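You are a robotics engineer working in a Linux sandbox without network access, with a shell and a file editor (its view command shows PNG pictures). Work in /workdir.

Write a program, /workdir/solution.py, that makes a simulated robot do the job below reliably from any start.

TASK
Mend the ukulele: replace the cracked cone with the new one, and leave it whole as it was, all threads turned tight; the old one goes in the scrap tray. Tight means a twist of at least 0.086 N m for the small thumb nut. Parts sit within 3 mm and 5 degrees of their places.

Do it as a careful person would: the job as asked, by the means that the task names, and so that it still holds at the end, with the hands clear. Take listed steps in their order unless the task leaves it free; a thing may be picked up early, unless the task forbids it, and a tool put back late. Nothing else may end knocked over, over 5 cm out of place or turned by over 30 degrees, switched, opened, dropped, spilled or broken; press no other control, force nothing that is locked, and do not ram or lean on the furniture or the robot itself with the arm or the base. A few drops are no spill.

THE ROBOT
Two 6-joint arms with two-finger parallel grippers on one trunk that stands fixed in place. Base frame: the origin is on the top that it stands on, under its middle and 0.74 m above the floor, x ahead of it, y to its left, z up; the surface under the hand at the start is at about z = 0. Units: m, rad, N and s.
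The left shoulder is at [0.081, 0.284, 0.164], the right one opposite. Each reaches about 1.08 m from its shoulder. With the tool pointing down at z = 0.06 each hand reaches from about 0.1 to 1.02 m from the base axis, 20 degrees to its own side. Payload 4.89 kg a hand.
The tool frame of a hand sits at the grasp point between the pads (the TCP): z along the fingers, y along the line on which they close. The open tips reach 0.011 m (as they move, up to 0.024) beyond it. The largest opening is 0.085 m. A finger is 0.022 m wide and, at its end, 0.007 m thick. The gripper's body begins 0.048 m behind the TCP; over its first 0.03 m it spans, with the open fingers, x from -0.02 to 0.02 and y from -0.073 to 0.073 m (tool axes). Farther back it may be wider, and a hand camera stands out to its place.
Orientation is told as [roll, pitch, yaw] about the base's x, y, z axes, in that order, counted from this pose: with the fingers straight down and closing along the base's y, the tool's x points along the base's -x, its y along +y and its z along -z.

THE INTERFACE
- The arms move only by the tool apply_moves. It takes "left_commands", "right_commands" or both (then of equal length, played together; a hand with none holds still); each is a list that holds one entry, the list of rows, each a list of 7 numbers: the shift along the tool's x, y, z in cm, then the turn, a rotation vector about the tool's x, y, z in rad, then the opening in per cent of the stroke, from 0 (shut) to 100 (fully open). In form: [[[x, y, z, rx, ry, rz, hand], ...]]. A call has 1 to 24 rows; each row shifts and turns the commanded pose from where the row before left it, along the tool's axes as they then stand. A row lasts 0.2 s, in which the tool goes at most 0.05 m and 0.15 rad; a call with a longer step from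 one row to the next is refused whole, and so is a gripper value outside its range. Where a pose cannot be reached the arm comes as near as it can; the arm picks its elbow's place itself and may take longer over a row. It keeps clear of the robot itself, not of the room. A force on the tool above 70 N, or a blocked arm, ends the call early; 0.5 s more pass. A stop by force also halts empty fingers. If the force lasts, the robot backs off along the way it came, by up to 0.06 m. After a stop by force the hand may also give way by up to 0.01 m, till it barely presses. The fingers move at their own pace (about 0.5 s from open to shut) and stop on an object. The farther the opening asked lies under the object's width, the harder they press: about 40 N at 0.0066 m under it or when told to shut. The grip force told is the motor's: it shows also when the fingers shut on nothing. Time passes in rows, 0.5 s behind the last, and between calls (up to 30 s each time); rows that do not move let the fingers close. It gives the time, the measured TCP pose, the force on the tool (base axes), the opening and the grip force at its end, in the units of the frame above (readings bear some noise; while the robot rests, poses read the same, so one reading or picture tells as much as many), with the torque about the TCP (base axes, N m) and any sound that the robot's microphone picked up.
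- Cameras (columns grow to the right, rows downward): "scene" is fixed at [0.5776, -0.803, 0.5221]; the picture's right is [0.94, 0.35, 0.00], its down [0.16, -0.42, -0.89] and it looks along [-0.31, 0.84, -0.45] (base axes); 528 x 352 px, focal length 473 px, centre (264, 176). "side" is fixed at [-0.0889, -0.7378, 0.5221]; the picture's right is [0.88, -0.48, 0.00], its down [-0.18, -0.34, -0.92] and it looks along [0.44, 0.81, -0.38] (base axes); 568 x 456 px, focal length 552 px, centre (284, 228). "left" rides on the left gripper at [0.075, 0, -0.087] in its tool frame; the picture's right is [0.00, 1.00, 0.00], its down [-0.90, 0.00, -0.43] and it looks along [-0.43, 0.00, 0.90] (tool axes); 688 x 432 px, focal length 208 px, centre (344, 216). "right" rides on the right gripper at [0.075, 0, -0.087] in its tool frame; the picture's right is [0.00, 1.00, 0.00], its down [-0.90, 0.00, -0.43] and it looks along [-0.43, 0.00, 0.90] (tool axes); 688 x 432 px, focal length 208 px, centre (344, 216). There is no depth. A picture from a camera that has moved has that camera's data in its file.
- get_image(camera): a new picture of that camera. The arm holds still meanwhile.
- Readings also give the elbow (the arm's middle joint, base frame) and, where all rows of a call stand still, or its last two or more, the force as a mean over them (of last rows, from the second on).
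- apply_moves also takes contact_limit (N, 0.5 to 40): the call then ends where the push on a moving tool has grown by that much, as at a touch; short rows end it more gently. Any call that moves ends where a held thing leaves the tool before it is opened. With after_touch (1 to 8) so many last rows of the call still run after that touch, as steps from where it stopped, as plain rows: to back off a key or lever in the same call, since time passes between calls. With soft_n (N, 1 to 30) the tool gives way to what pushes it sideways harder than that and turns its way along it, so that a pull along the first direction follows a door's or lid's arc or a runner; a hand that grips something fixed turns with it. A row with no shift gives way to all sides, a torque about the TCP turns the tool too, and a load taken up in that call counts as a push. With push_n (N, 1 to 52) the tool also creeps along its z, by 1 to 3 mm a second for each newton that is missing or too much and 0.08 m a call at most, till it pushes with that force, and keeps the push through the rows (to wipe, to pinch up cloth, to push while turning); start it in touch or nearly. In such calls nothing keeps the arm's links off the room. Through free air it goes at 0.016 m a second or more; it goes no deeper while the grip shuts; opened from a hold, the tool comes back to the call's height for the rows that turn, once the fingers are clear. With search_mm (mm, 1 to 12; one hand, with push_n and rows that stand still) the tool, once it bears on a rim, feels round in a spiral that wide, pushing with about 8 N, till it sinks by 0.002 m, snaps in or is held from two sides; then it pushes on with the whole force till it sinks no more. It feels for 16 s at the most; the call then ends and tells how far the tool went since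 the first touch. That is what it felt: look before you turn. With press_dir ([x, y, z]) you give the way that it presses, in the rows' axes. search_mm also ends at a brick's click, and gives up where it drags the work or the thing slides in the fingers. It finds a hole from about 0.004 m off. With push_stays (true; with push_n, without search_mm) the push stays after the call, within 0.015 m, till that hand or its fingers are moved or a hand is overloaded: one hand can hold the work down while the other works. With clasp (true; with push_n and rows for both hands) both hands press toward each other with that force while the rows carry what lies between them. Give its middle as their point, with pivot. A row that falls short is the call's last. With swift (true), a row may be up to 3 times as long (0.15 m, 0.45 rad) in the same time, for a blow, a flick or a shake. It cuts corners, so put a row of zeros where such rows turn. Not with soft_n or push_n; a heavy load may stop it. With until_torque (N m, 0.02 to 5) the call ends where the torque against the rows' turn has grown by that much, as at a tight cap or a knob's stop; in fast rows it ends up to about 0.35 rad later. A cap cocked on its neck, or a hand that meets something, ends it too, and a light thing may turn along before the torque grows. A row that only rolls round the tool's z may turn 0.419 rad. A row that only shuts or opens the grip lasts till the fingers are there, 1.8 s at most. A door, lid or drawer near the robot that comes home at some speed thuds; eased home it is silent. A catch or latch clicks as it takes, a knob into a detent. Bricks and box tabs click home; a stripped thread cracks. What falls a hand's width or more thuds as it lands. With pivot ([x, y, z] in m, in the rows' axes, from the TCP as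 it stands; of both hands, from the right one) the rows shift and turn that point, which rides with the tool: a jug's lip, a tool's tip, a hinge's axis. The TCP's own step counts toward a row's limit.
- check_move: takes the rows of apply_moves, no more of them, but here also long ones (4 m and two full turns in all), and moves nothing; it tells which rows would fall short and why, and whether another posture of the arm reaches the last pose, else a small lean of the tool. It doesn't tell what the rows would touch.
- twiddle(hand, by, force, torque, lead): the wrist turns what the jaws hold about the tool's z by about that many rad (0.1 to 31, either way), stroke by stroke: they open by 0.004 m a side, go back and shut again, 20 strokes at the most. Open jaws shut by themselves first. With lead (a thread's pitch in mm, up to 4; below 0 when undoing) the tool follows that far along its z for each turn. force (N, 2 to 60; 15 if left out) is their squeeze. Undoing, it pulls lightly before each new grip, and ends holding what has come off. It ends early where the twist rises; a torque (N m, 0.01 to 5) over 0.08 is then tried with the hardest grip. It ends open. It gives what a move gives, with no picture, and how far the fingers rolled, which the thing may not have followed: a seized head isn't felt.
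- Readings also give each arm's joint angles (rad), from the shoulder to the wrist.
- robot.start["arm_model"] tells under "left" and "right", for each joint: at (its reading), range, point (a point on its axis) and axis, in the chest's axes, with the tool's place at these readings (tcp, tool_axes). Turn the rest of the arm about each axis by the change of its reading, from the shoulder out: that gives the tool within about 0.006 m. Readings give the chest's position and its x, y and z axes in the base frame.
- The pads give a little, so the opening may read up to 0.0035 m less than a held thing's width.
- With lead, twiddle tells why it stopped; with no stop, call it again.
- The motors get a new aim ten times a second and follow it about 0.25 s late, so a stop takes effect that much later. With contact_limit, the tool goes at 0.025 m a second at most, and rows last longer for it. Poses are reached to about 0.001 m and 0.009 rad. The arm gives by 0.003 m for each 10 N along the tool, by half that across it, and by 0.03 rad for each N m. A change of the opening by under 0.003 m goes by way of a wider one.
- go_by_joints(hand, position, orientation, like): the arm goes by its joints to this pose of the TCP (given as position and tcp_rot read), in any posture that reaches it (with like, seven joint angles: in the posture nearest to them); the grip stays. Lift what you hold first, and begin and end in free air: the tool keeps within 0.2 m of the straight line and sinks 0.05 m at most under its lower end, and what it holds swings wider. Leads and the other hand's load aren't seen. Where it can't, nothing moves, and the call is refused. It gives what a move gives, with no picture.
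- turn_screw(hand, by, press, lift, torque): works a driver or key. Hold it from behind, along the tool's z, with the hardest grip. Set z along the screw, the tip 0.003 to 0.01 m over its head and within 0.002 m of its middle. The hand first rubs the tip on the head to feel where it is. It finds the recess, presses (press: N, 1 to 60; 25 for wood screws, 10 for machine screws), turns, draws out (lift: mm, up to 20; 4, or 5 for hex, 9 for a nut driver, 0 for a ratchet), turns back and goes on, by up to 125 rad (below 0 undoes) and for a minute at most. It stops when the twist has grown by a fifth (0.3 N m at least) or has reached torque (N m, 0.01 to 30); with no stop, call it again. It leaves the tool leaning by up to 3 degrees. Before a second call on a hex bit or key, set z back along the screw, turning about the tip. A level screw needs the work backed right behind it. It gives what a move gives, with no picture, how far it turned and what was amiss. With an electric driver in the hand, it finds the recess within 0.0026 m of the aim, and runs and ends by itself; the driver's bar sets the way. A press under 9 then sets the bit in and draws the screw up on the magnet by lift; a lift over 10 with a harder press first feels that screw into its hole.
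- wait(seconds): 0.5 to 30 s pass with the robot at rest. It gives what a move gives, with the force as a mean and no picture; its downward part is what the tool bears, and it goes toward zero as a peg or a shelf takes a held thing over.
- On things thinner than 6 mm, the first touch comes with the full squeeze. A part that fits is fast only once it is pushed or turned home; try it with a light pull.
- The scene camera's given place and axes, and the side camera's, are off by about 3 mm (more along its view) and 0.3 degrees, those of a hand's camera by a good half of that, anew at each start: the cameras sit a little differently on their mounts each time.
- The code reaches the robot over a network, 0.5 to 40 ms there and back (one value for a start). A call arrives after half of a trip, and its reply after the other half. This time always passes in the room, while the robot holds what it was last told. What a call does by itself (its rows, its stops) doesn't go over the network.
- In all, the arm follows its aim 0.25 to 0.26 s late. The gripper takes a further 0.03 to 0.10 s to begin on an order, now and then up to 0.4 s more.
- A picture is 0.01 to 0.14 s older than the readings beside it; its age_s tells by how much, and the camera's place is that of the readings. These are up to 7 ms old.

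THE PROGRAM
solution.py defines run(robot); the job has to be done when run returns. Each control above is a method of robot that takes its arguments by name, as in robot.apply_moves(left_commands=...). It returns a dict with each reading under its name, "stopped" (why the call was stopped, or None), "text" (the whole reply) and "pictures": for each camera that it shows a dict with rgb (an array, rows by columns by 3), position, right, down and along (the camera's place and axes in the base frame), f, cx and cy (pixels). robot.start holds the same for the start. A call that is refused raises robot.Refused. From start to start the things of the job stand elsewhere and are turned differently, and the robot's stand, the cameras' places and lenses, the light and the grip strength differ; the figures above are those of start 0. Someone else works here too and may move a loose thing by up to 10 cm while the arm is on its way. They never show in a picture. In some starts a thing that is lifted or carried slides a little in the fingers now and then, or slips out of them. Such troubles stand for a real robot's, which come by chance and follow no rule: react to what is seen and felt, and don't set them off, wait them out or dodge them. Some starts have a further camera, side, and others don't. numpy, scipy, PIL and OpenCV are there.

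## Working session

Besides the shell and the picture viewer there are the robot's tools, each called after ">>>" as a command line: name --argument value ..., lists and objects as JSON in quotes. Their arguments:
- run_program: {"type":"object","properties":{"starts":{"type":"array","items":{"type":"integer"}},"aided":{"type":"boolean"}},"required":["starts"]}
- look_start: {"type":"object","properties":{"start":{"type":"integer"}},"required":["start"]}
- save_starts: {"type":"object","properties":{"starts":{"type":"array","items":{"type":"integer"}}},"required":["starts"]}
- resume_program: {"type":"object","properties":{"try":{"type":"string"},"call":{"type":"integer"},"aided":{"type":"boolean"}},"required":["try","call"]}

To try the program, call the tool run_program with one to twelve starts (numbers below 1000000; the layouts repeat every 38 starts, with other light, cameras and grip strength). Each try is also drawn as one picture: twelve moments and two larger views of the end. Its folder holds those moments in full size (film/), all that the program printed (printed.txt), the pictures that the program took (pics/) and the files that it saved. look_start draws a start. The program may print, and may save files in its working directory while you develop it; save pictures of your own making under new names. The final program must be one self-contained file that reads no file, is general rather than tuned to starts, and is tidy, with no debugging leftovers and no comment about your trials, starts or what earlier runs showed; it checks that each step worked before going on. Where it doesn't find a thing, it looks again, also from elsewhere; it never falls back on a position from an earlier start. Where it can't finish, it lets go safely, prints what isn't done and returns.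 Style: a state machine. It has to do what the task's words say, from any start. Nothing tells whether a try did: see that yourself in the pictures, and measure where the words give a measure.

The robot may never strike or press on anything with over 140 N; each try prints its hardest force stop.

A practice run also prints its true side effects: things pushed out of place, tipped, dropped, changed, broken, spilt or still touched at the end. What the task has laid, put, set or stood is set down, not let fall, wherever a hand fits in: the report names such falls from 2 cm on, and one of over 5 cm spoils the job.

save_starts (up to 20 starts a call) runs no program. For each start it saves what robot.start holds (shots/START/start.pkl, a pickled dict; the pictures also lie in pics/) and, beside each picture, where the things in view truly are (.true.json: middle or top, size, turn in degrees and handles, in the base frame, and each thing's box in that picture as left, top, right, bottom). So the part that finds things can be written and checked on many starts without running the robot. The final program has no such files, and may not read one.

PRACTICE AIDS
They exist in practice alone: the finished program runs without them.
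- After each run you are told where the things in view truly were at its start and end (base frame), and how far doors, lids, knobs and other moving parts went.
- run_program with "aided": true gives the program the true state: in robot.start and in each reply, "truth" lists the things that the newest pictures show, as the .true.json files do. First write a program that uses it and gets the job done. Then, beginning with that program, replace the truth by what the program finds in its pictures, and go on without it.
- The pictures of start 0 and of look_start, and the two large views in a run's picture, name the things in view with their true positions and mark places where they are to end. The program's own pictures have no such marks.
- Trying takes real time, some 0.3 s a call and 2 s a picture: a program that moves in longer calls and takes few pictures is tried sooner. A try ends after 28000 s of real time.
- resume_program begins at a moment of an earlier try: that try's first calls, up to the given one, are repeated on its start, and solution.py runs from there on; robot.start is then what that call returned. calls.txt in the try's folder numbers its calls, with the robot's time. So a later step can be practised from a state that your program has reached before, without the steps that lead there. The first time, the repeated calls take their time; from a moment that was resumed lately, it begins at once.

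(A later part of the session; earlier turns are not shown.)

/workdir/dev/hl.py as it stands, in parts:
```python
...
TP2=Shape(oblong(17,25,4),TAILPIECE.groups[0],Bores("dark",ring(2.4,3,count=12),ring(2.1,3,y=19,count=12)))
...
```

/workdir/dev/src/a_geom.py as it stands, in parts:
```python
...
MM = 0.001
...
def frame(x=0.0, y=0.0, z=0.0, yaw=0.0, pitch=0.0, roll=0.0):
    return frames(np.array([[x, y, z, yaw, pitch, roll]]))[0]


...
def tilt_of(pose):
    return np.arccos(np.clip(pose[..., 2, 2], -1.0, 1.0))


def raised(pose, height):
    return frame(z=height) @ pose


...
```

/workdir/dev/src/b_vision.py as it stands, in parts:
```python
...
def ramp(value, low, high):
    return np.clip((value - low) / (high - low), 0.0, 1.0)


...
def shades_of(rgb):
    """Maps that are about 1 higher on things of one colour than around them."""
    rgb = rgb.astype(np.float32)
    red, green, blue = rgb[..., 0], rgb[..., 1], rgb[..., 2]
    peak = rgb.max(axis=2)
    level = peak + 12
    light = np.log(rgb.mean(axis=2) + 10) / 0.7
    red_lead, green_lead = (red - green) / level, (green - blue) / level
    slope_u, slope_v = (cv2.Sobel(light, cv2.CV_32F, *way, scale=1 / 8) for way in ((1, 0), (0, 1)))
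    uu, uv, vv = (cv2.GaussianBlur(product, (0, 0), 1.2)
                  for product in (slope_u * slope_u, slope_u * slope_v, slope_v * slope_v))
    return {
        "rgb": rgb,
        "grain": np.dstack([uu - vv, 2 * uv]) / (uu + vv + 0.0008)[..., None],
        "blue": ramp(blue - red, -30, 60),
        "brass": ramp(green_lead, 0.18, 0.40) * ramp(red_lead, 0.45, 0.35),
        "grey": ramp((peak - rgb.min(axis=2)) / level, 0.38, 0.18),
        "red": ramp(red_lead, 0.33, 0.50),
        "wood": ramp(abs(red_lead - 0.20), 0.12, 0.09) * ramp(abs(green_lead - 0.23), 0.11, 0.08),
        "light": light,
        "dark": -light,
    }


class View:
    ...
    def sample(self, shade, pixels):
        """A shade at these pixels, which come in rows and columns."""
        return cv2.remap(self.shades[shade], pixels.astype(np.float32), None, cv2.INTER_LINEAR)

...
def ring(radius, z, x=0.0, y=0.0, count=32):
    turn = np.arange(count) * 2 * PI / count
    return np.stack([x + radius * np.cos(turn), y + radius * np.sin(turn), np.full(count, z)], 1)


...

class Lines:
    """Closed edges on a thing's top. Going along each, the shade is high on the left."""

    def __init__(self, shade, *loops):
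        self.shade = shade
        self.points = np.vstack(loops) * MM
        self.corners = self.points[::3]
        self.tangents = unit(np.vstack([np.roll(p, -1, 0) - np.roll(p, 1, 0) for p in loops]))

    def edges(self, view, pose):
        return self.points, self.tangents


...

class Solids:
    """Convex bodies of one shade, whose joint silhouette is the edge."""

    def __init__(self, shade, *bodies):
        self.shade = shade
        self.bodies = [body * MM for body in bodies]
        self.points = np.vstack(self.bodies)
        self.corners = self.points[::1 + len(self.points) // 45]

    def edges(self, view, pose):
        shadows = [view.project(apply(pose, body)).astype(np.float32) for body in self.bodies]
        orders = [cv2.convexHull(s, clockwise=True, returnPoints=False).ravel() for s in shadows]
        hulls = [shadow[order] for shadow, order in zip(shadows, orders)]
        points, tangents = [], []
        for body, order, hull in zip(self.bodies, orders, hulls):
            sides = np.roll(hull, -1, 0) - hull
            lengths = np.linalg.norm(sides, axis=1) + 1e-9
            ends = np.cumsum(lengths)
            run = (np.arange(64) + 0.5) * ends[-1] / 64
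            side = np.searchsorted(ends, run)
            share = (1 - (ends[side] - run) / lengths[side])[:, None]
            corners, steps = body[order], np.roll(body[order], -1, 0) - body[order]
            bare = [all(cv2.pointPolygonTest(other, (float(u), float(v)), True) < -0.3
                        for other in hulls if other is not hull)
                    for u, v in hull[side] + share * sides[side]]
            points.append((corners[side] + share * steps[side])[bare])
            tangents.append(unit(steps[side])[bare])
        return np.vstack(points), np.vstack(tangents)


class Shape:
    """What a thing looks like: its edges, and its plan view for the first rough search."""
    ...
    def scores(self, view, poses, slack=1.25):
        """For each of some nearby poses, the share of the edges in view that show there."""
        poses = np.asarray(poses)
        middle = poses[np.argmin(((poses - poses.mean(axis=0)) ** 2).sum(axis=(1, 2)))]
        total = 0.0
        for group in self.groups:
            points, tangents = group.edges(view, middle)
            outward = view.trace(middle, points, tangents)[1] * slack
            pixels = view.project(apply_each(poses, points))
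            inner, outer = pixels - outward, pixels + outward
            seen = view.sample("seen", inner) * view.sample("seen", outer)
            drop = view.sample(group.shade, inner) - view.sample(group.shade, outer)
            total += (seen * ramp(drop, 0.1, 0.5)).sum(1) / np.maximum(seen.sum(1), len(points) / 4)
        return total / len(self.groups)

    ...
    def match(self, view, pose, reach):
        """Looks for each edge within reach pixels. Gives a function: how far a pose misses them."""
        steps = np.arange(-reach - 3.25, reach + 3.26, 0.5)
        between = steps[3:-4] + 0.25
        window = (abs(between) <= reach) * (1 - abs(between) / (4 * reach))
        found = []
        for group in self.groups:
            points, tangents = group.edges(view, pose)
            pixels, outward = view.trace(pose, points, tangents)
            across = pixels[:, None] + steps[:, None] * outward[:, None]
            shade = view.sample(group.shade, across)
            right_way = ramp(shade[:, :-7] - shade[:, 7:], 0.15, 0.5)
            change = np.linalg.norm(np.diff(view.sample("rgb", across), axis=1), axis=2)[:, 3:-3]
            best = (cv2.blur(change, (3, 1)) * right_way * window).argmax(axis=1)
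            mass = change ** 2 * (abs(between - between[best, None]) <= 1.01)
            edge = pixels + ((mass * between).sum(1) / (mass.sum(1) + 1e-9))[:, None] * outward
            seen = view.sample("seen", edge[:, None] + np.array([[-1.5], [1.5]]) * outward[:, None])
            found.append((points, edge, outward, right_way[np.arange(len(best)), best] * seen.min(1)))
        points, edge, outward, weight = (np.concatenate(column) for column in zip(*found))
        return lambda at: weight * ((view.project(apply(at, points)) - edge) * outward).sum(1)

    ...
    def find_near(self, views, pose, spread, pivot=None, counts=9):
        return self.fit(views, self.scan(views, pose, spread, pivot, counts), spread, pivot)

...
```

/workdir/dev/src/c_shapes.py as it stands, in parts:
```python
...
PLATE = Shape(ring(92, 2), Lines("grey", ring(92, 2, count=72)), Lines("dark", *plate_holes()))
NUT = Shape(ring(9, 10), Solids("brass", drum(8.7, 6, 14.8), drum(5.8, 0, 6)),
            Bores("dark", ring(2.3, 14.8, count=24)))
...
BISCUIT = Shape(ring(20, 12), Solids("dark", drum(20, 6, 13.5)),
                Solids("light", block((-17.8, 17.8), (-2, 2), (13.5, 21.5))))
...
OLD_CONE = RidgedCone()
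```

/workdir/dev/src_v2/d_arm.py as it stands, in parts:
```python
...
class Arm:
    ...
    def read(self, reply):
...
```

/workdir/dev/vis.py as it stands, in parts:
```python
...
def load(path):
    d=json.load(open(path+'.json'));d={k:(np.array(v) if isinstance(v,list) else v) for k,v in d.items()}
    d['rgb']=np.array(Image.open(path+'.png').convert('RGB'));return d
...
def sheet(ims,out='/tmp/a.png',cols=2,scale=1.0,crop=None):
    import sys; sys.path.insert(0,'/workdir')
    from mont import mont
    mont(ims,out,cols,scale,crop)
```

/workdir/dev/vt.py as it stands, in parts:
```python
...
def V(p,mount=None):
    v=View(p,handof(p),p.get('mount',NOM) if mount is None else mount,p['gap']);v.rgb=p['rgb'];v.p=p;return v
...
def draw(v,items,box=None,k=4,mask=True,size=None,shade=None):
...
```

View /tmp/a.png

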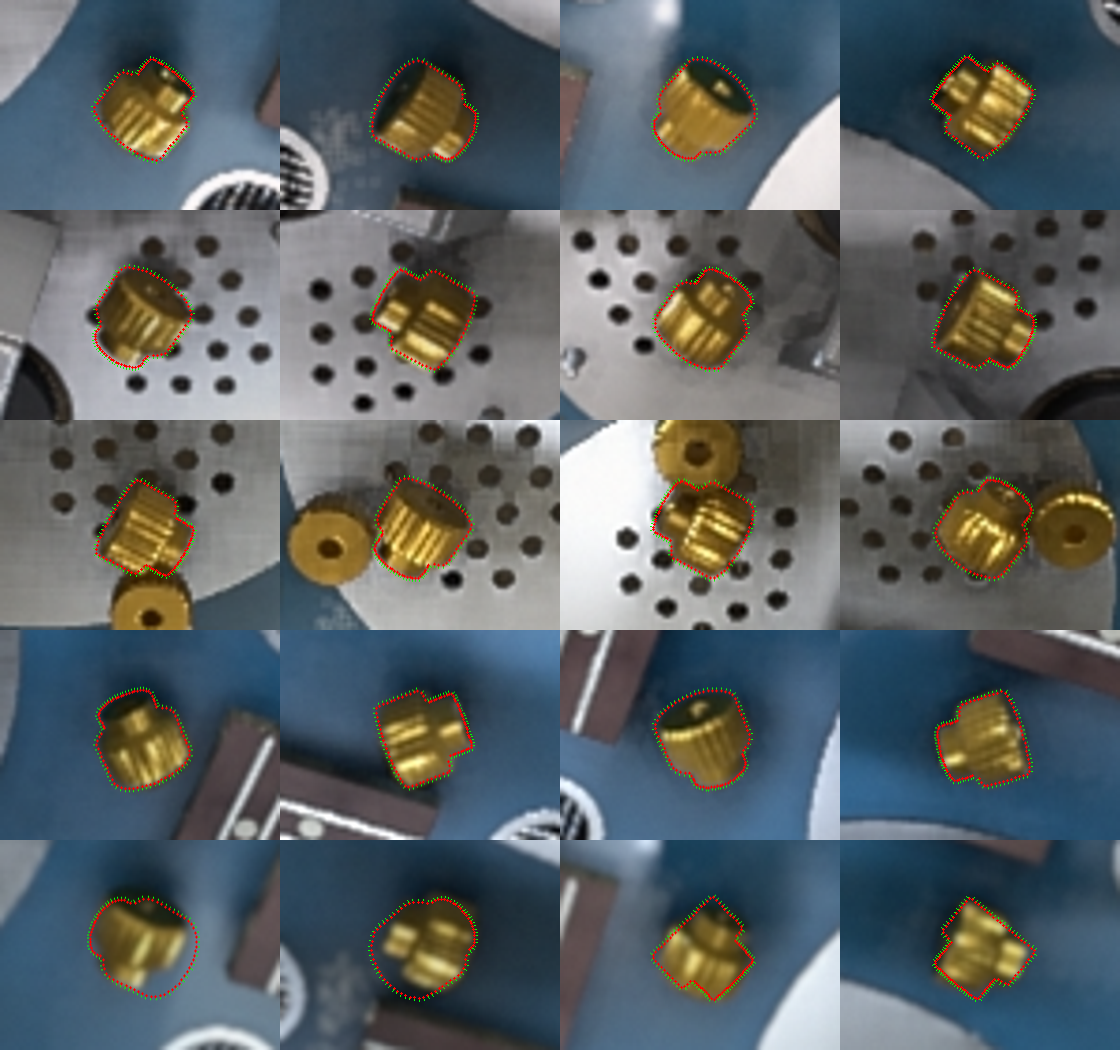

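```bash
cd /workdir; sed -i "2i LEVEL=np.array([MM, MM, 0, 0.01, 0, 0])" /tmp/h3.py; python /tmp/h3.py
```

```text
('cracked cone', 'held') 18 ridge s [0.55 0.55 0.58] err [0.9 1.8 2. ] | grey s [0.3  0.4  0.64] err [0.6 0.9 1.2]
('cracked cone', 'table') 9 ridge s [0.71 0.71 0.72] err [1.6 3.  3. ] | grey s [0.15 0.17 0.34] err [0.7 0.8 1. ]
('cracked cone', 'well') 31 ridge s [0.6  0.61 0.66] err [1.5 2.5 3. ] | grey s [0.14 0.15 0.37] err [1.3 5.1 6.9]
('new cone', 'far') 84 ridge s [0.31 0.39 0.61] err [3.  6.  7.8] | grey s [0.26 0.67 0.93] err [1.2 2.3 6.1]
('new cone', 'held') 24 ridge s [0.5  0.54 0.68] err [1.6 2.5 5. ] | grey s [0.43 0.5  0.66] err [0.6 1.1 1.9]
('new cone', 'table') 27 ridge s [0.51 0.55 0.62] err [1.6 2.5 3. ] | grey s [0.83 0.87 0.95] err [0.4 0.9 1.2]
('new cone', 'well') 15 ridge s [0.71 0.72 0.76] err [1.6 2.  2.2] | grey s [0.25 0.28 0.51] err [0.6 1.2 2.1]
```

View /tmp/a.png

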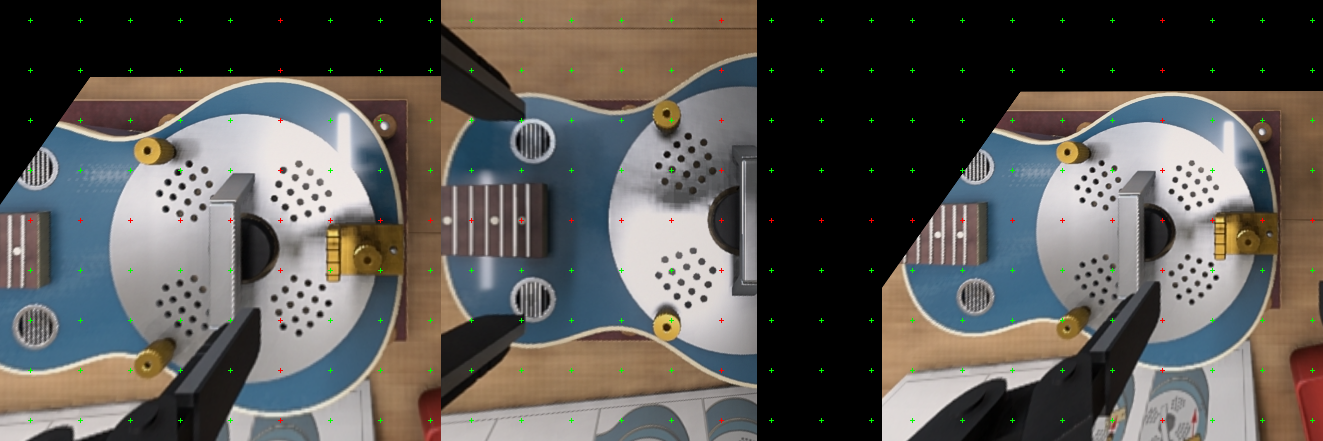

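```bash
cd /workdir; python - <<'E'
p='dev/src/b_vision.py';s=open(p).read()
s=s.replace('''            shade = view.sample(group.shade, across)
            right_way = ramp(shade[:, :-7] - shade[:, 7:], 0.15, 0.5)
''','''            shade = view.sample(group.shade, across)
            right_way = ramp(group.drop(shade[:, :-7], shade[:, 7:]), 0.15, 0.5)
''')
s=s.replace('''            drop = view.sample(group.shade, inner) - view.sample(group.shade, outer)
            total += (seen * ramp(drop, 0.1''','''            drop = group.drop(view.sample(group.shade, inner), view.sample(group.shade, outer))
            total += (seen * ramp(drop, 0.1''')
s=s.replace('''class Lines:
''','''class Edges:
    """A group of edges, across which one shade falls."""

    def drop(self, inner, outer):
        return abs(inner - outer) * 2 if self.shade == "change" else inner - outer


class Lines(Edges):
''').replace("class Solids:","class Solids(Edges):")
s=s.replace('''        "dark": -light,
''','''        "dark": -light,
        "change": light,
''')
open(p,'w').write(s)
E
cat > /tmp/h4.py <<'E'
exec(open('/workdir/dev/hl.py').read())
LEVEL=np.array([MM, MM, 0, 0.01, 0, 0])
import collections
def tr(p,name):
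    c=[t for t in p['truth'] or [] if t['name']==name and 'centre' in t];return c[0] if c else None
def cases():
  for d in sorted(glob.glob('/workdir/runs/011_start*')):
    run=d.split('/')[-1]
    for n in range(1,len(glob.glob(d+'/p*.pkl'))+1):
        p=P(run,n)
        for name in('new cone','cracked cone'):
            t=tr(p,name)
            if t is None or t['tilt']>1: continue
            c=np.array(t['centre']);H=p['hand'];held=p['load'] and p['load'][0]==name
            if p['load'] and not held: continue
            dist=np.linalg.norm(c[:2]-H[:2,3]);z=t['foot_top_z'][0]
            if dist>0.01: continue
            if z>0.04 and z<0.05 and (dist>0.01 or tr(p,'biscuit bridge') and np.linalg.norm(np.array(tr(p,'biscuit bridge')['centre'][:2])-c[:2])<.02): continue
            yield (name,'held' if held else 'far' if dist>0.01 else 'well' if z>.04 else 'table'),p,c,z
A=Shape(ring(74,2),Lines("change",ring(74,1,count=64)),Lines("change",ring(20,27),ring(10.5,27)))
B=Shape(ring(74,2),Lines("change",ring(20,27),ring(10.5,27)))
C=Shape(ring(74,2),Lines("change",ring(74,1,count=64)))
out=collections.defaultdict(list);ims={}
for key,p,c,z in cases():
    v=V(p);g=frame(c[0]+.003,c[1]-.002,z);T0,s=OLD_CONE.find_near([v],g,LEVEL*9*[1,1,1,0,1,1],counts=13)
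    row=list((p['hand'][:2,:2].T@(T0[:2,3]-c[:2]))*1000)
    for sh in(A,B,C):
        T,s=sh.find_near([v],T0,LEVEL*4*[1,1,1,0,1,1],counts=13);row+=[s,np.linalg.norm(T[:2,3]-c[:2])*1000]
    out[key].append(row);ims[key]=cv2.resize(draw(v,[(A,frame(c[0],c[1],z))],size=400,mask=False),(400,300))
for k,a in sorted(out.items()):
    a=np.array(a);print(k,len(a),'bias',a[:,:2].mean(0).round(1),*[(np.percentile(a[:,i],[0,50]).round(2).tolist(),np.percentile(a[:,i+1],[50,90,100]).round(1).tolist()) for i in(2,4,6)])
sheet(list(ims.values()),cols=3)
E
python /tmp/h4.py
```

```text
('cracked cone', 'held') 18 bias [-0.6 -0. ] ([0.75, 0.8], [0.6, 0.9, 1.4]) ([0.79, 0.85], [0.8, 1.3, 1.5]) ([0.64, 0.77], [0.6, 0.8, 1.3])
('cracked cone', 'table') 9 bias [-2.  -0.5] ([0.68, 0.76], [0.7, 0.9, 1.1]) ([0.8, 0.88], [0.8, 1.0, 1.2]) ([0.56, 0.66], [0.7, 0.9, 1.2])
('cracked cone', 'well') 31 bias [-0.7 -0.4] ([0.79, 0.87], [0.6, 0.9, 0.9]) ([0.85, 0.91], [0.8, 1.0, 1.2]) ([0.69, 0.83], [0.6, 1.8, 2.2])
('new cone', 'held') 24 bias [ 0.1 -0.4] ([0.62, 0.83], [0.5, 0.9, 1.0]) ([0.64, 0.88], [0.6, 1.3, 2.2]) ([0.52, 0.8], [0.4, 0.9, 1.5])
('new cone', 'table') 27 bias [-1.1 -0.3] ([0.7, 0.8], [0.5, 1.0, 1.2]) ([0.64, 0.81], [0.8, 1.5, 1.6]) ([0.76, 0.84], [0.4, 0.8, 1.0])
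('new cone', 'well') 15 bias [-0.7 -0.3] ([0.8, 0.87], [0.4, 0.6, 0.9]) ([0.75, 0.83], [0.5, 0.9, 1.0]) ([0.79, 0.87], [0.6, 0.9, 3.6])
```

```bash
cd /workdir; cat > /tmp/h5.py <<'E'
exec(open('/workdir/dev/hl.py').read())
import collections
CONE=Shape(ring(74,2),Lines("change",ring(74,1,count=64)),Lines("change",ring(20,27),ring(10.5,27)))
def plain(sh):
    gs=[copy.copy(g) for g in sh.groups]
    for g in gs: g.shade='change'
    return Shape(sh.plan/MM,*gs)
SHP={'nut':NUT,'tailpiece':TP2,'cover plate':PLATE,'biscuit bridge':BISCUIT,'cracked cone':CONE,'new cone':CONE}
out=collections.defaultdict(list)
for d in sorted(glob.glob('/workdir/runs/011_start*')):
    run=d.split('/')[-1];first=None
    for n in range(1,len(glob.glob(d+'/p*.pkl'))+1):
        p=P(run,n)
        if not p['load']: first=None;continue
        name,held=p['load']
        if first is None: first=held
        if p['gap']<0.002: continue
        key='nut' if name.endswith('nut') else name;T=p['hand']@first
        c=[t for t in p['truth'] if t['name']==('small thumb nut' if key=='nut' else name) and 'centre' in t]
        if not c: continue
        t=min(c,key=lambda t:np.linalg.norm(np.array(t['centre'])-T[:3,3]))
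        if t['tilt']>2 or np.degrees(tilt_of(T))>2: continue
        dz=t['foot_top_z'][0]-T[2,3];v=V(p);zs=np.arange(-12,12.1,.5)*MM;row=[dz*1000]
        for sh in (SHP[key],plain(SHP[key])):
            sc=sh.scores(v,[raised(T,z) for z in zs]);k=sc.argmax()
            row+=[(zs[k]-dz)*1000,sc[k],sc[k]-sc[24],sc[abs(zs-dz)<1.1*MM].max()-sc[abs(zs-dz)>2.6*MM].max()]
        out[key].append(row)
for k,a in out.items():
    a=np.array(a);print(k,len(a),'dz',np.percentile(a[:,0],[0,50,100]).round(1))
    for i in(1,5): print('    err',np.percentile(a[:,i],[0,5,50,95,100]).round(1),'s',np.percentile(a[:,i+1],[0,10,50]).round(2),'gain',np.percentile(a[:,i+2],[50,95,100]).round(2),'margin',np.percentile(a[:,i+3],[0,10,50]).round(2))
E
python /tmp/h5.py
```

```text
nut 133 dz [-2.7  0.   2.1]
    err [-10.9  -1.9  -0.6   6.4   8.4] s [0.33 0.4  0.72] gain [0.1 0.3 0.5] margin [-0.39 -0.08  0.27]
    err [-9.9 -1.6 -0.2  0.9  9.1] s [0.6  0.75 0.95] gain [0.01 0.28 0.41] margin [-0.16  0.09  0.29]
tailpiece 44 dz [-0.8 -0.1  1.9]
    err [-3.3 -2.6 -0.9  0.7  1.8] s [0.47 0.52 0.7 ] gain [0.04 0.19 0.24] margin [-0.15 -0.07  0.12]
    err [-4.1 -3.4 -1.   0.8  1.8] s [0.83 0.86 0.91] gain [0.04 0.15 0.25] margin [-0.22 -0.04  0.08]
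cover plate 44 dz [-5.7 -0.3  0.7]
    err [-0.2 -0.   0.8  1.7  2. ] s [0.64 0.68 0.79] gain [0.01 0.11 0.6 ] margin [0.01 0.1  0.3 ]
    err [-2.2 -1.3  0.   0.9  1.2] s [0.79 0.84 0.94] gain [0.   0.03 0.5 ] margin [0.05 0.11 0.24]
biscuit bridge 44 dz [-1.1 -0.3  0.5]
    err [-1.9 -1.6 -0.4  0.6  0.9] s [0.83 0.85 0.88] gain [0.03 0.05 0.06] margin [0.04 0.06 0.15]
    err [-4.4 -3.5 -0.7  0.2  0.4] s [0.87 0.89 0.93] gain [0.03 0.07 0.11] margin [-0.05 -0.    0.04]
cracked cone 18 dz [-1.  -0.2  0.1]
    err [-1.9 -1.   0.9  2.   2. ] s [0.58 0.6  0.72] gain [0.02 0.08 0.14] margin [0.   0.03 0.1 ]
    err [-1.9 -1.   0.9  2.   2. ] s [0.58 0.6  0.72] gain [0.02 0.08 0.14] margin [0.   0.03 0.1 ]
new cone 23 dz [-1.4 -0.4  0.5]
    err [-1.  -0.8 -0.   0.9  1.4] s [0.76 0.77 0.87] gain [0.   0.05 0.07] margin [0.06 0.09 0.17]
    err [-1.  -0.8 -0.   0.9  1.4] s [0.76 0.77 0.87] gain [0.   0.05 0.07] margin [0.06 0.09 0.17]
```

```bash
cd /workdir; cat dev/lay.py; python - <<'E'
import json,glob,numpy as np
for s in range(38):
    T={}
    for f in glob.glob(f'/workdir/shots/{s}/pics/*.true.json')+glob.glob(f'/workdir/shots/{s}/*.true.json'):
        d=json.load(open(f));d=d if isinstance(d,list) else d.get('things',d)
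        for t in d:
            if 'centre' in t: T[t['name']]=t
    if not T: print(s,'none');continue
    g=lambda n:(np.round(np.array(T[n]['centre'][:2])*1000).astype(int).tolist(),round(T[n]['yaw'])) if n in T else None
    l=T.get('leaflet');c=None
    if l:
        a=np.radians(l['yaw']);R=np.array([[np.cos(a),-np.sin(a)],[np.sin(a),np.cos(a)]]);h=np.array(l['size'][:2])/2
        C=np.array([l['centre'][:2]+R@(h*[i,j]) for i in(-1,1) for j in(-1,1)]);C=C[np.argsort(-C[:,1])[:2]];c=(C[np.argsort(C[:,0])]*1000).round().astype(int).tolist()
    print(s,g('cover plate'),'tray',g('scrap tray'),'cone',g('new cone') and g('new cone')[0],'leaf end',c)
E
```

```text
import json,glob,os,numpy as np
def layout(s):
    th={}
    for f in glob.glob(f'/workdir/shots/{s}/pics/*.true.json'):
        for t in json.load(open(f))['things']:
            if 'centre' in t: th[t['name']]=t
    return th
STARTS=[s for s in range(38) if s!=36]
0 ([307, -20], -90) tray ([551, 222], -78) cone [253, 242] leaf end [[465, 69], [657, 89]]
1 ([357, 30], -90) tray ([480, 298], -112) cone [243, 375] leaf end [[572, 143], [765, 130]]
2 ([307, -20], -90) tray ([377, 242], -96) cone [71, 178] leaf end [[513, 113], [705, 93]]
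3 ([307, -20], -90) tray ([524, 207], -96) cone [79, 270] leaf end [[529, 63], [721, 53]]
4 ([357, -20], -90) tray ([562, 248], -71) cone [161, 240] leaf end [[537, 71], [730, 75]]
5 ([357, -20], -90) tray ([532, 266], -105) cone [192, 232] leaf end [[542, 78], [734, 68]]
6 ([307, -20], -90) tray ([549, 214], -105) cone [211, 258] leaf end [[516, 18], [709, 12]]
7 ([357, 30], -90) tray ([512, 310], -111) cone [224, 293] leaf end [[548, 125], [741, 112]]
8 ([307, -20], -90) tray ([474, 270], -121) cone [192, 223] leaf end [[530, 41], [723, 37]]
9 ([307, -20], -90) tray ([406, 253], -114) cone [121, 208] leaf end [[495, 43], [687, 60]]
10 ([357, 30], -90) tray ([495, 285], -91) cone [249, 337] leaf end [[536, 112], [729, 99]]
11 ([307, -20], -90) tray ([442, 247], -82) cone [139, 224] leaf end [[480, -46], [672, -36]]
12 ([307, -20], -90) tray ([511, 219], -92) cone [303, 323] leaf end [[512, 97], [703, 74]]
13 ([307, -20], -90) tray ([441, 276], -76) cone [84, 224] leaf end [[486, 115], [678, 98]]
14 ([307, -20], -90) tray ([516, 251], -74) cone [228, 292] leaf end [[533, 64], [725, 54]]
15 ([307, -20], -90) tray ([472, 247], -89) cone [223, 301] leaf end [[495, 40], [687, 57]]
16 ([307, -20], -90) tray ([457, 257], -73) cone [112, 196] leaf end [[479, 9], [671, -1]]
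17 ([307, -20], -90) tray ([502, 238], -63) cone [133, 254] leaf end [[465, -8], [657, 2]]
18 ([357, 30], -90) tray ([447, 278], -83) cone [115, 192] leaf end [[522, 137], [715, 143]]
19 ([257, -20], -90) tray ([372, 260], -117) cone [36, 189] leaf end [[401, -12], [593, 5]]
20 ([307, -20], -90) tray ([514, 232], -66) cone [172, 253] leaf end [[480, 72], [672, 62]]
21 ([357, 30], -90) tray ([575, 273], -79) cone [270, 293] leaf end [[510, 72], [701, 98]]
22 ([257, -20], -90) tray ([476, 217], -105) cone [13, 184] leaf end [[456, 38], [648, 28]]
23 ([257, 30], -90) tray ([522, 252], -126) cone [256, 318] leaf end [[413, 60], [605, 77]]
24 ([357, 30], -90) tray ([615, 270], -116) cone [324, 274] leaf end [[569, 68], [762, 74]]
25 ([357, 30], -90) tray ([486, 328], -108) cone [240, 374] leaf end [[536, 105], [728, 105]]
26 ([257, -20], -90) tray ([391, 265], -125) cone [73, 244] leaf end [[463, 79], [655, 89]]
27 ([257, -20], -90) tray ([339, 287], -124) cone [91, 246] leaf end [[452, -6], [646, -6]]
28 ([307, -20], -90) tray ([454, 275], -103) cone [190, 242] leaf end [[460, 86], [652, 103]]
29 ([307, -20], -90) tray ([507, 256], -71) cone [102, 247] leaf end [[471, 24], [664, 18]]
30 ([307, -20], -90) tray ([478, 221], -105) cone [104, 230] leaf end [[494, 9], [687, 15]]
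31 ([307, -20], -90) tray ([555, 122], -99) cone [300, 211] leaf end [[503, -16], [695, 1]]
32 ([307, -20], -90) tray ([430, 286], -81) cone [173, 223] leaf end [[508, 78], [700, 61]]
33 ([307, -20], -90) tray ([424, 271], -97) cone [78, 232] leaf end [[470, -13], [664, -13]]
34 ([357, -20], -90) tray ([589, 234], -104) cone [335, 250] leaf end [[578, 85], [767, 45]]
35 ([307, -20], -90) tray ([542, 216], -85) cone [65, 210] leaf end [[500, -11], [693, -24]]
36 none
37 ([257, 30], -90) tray ([529, 216], -113) cone [223, 313] leaf end [[406, 60], [599, 54]]
```

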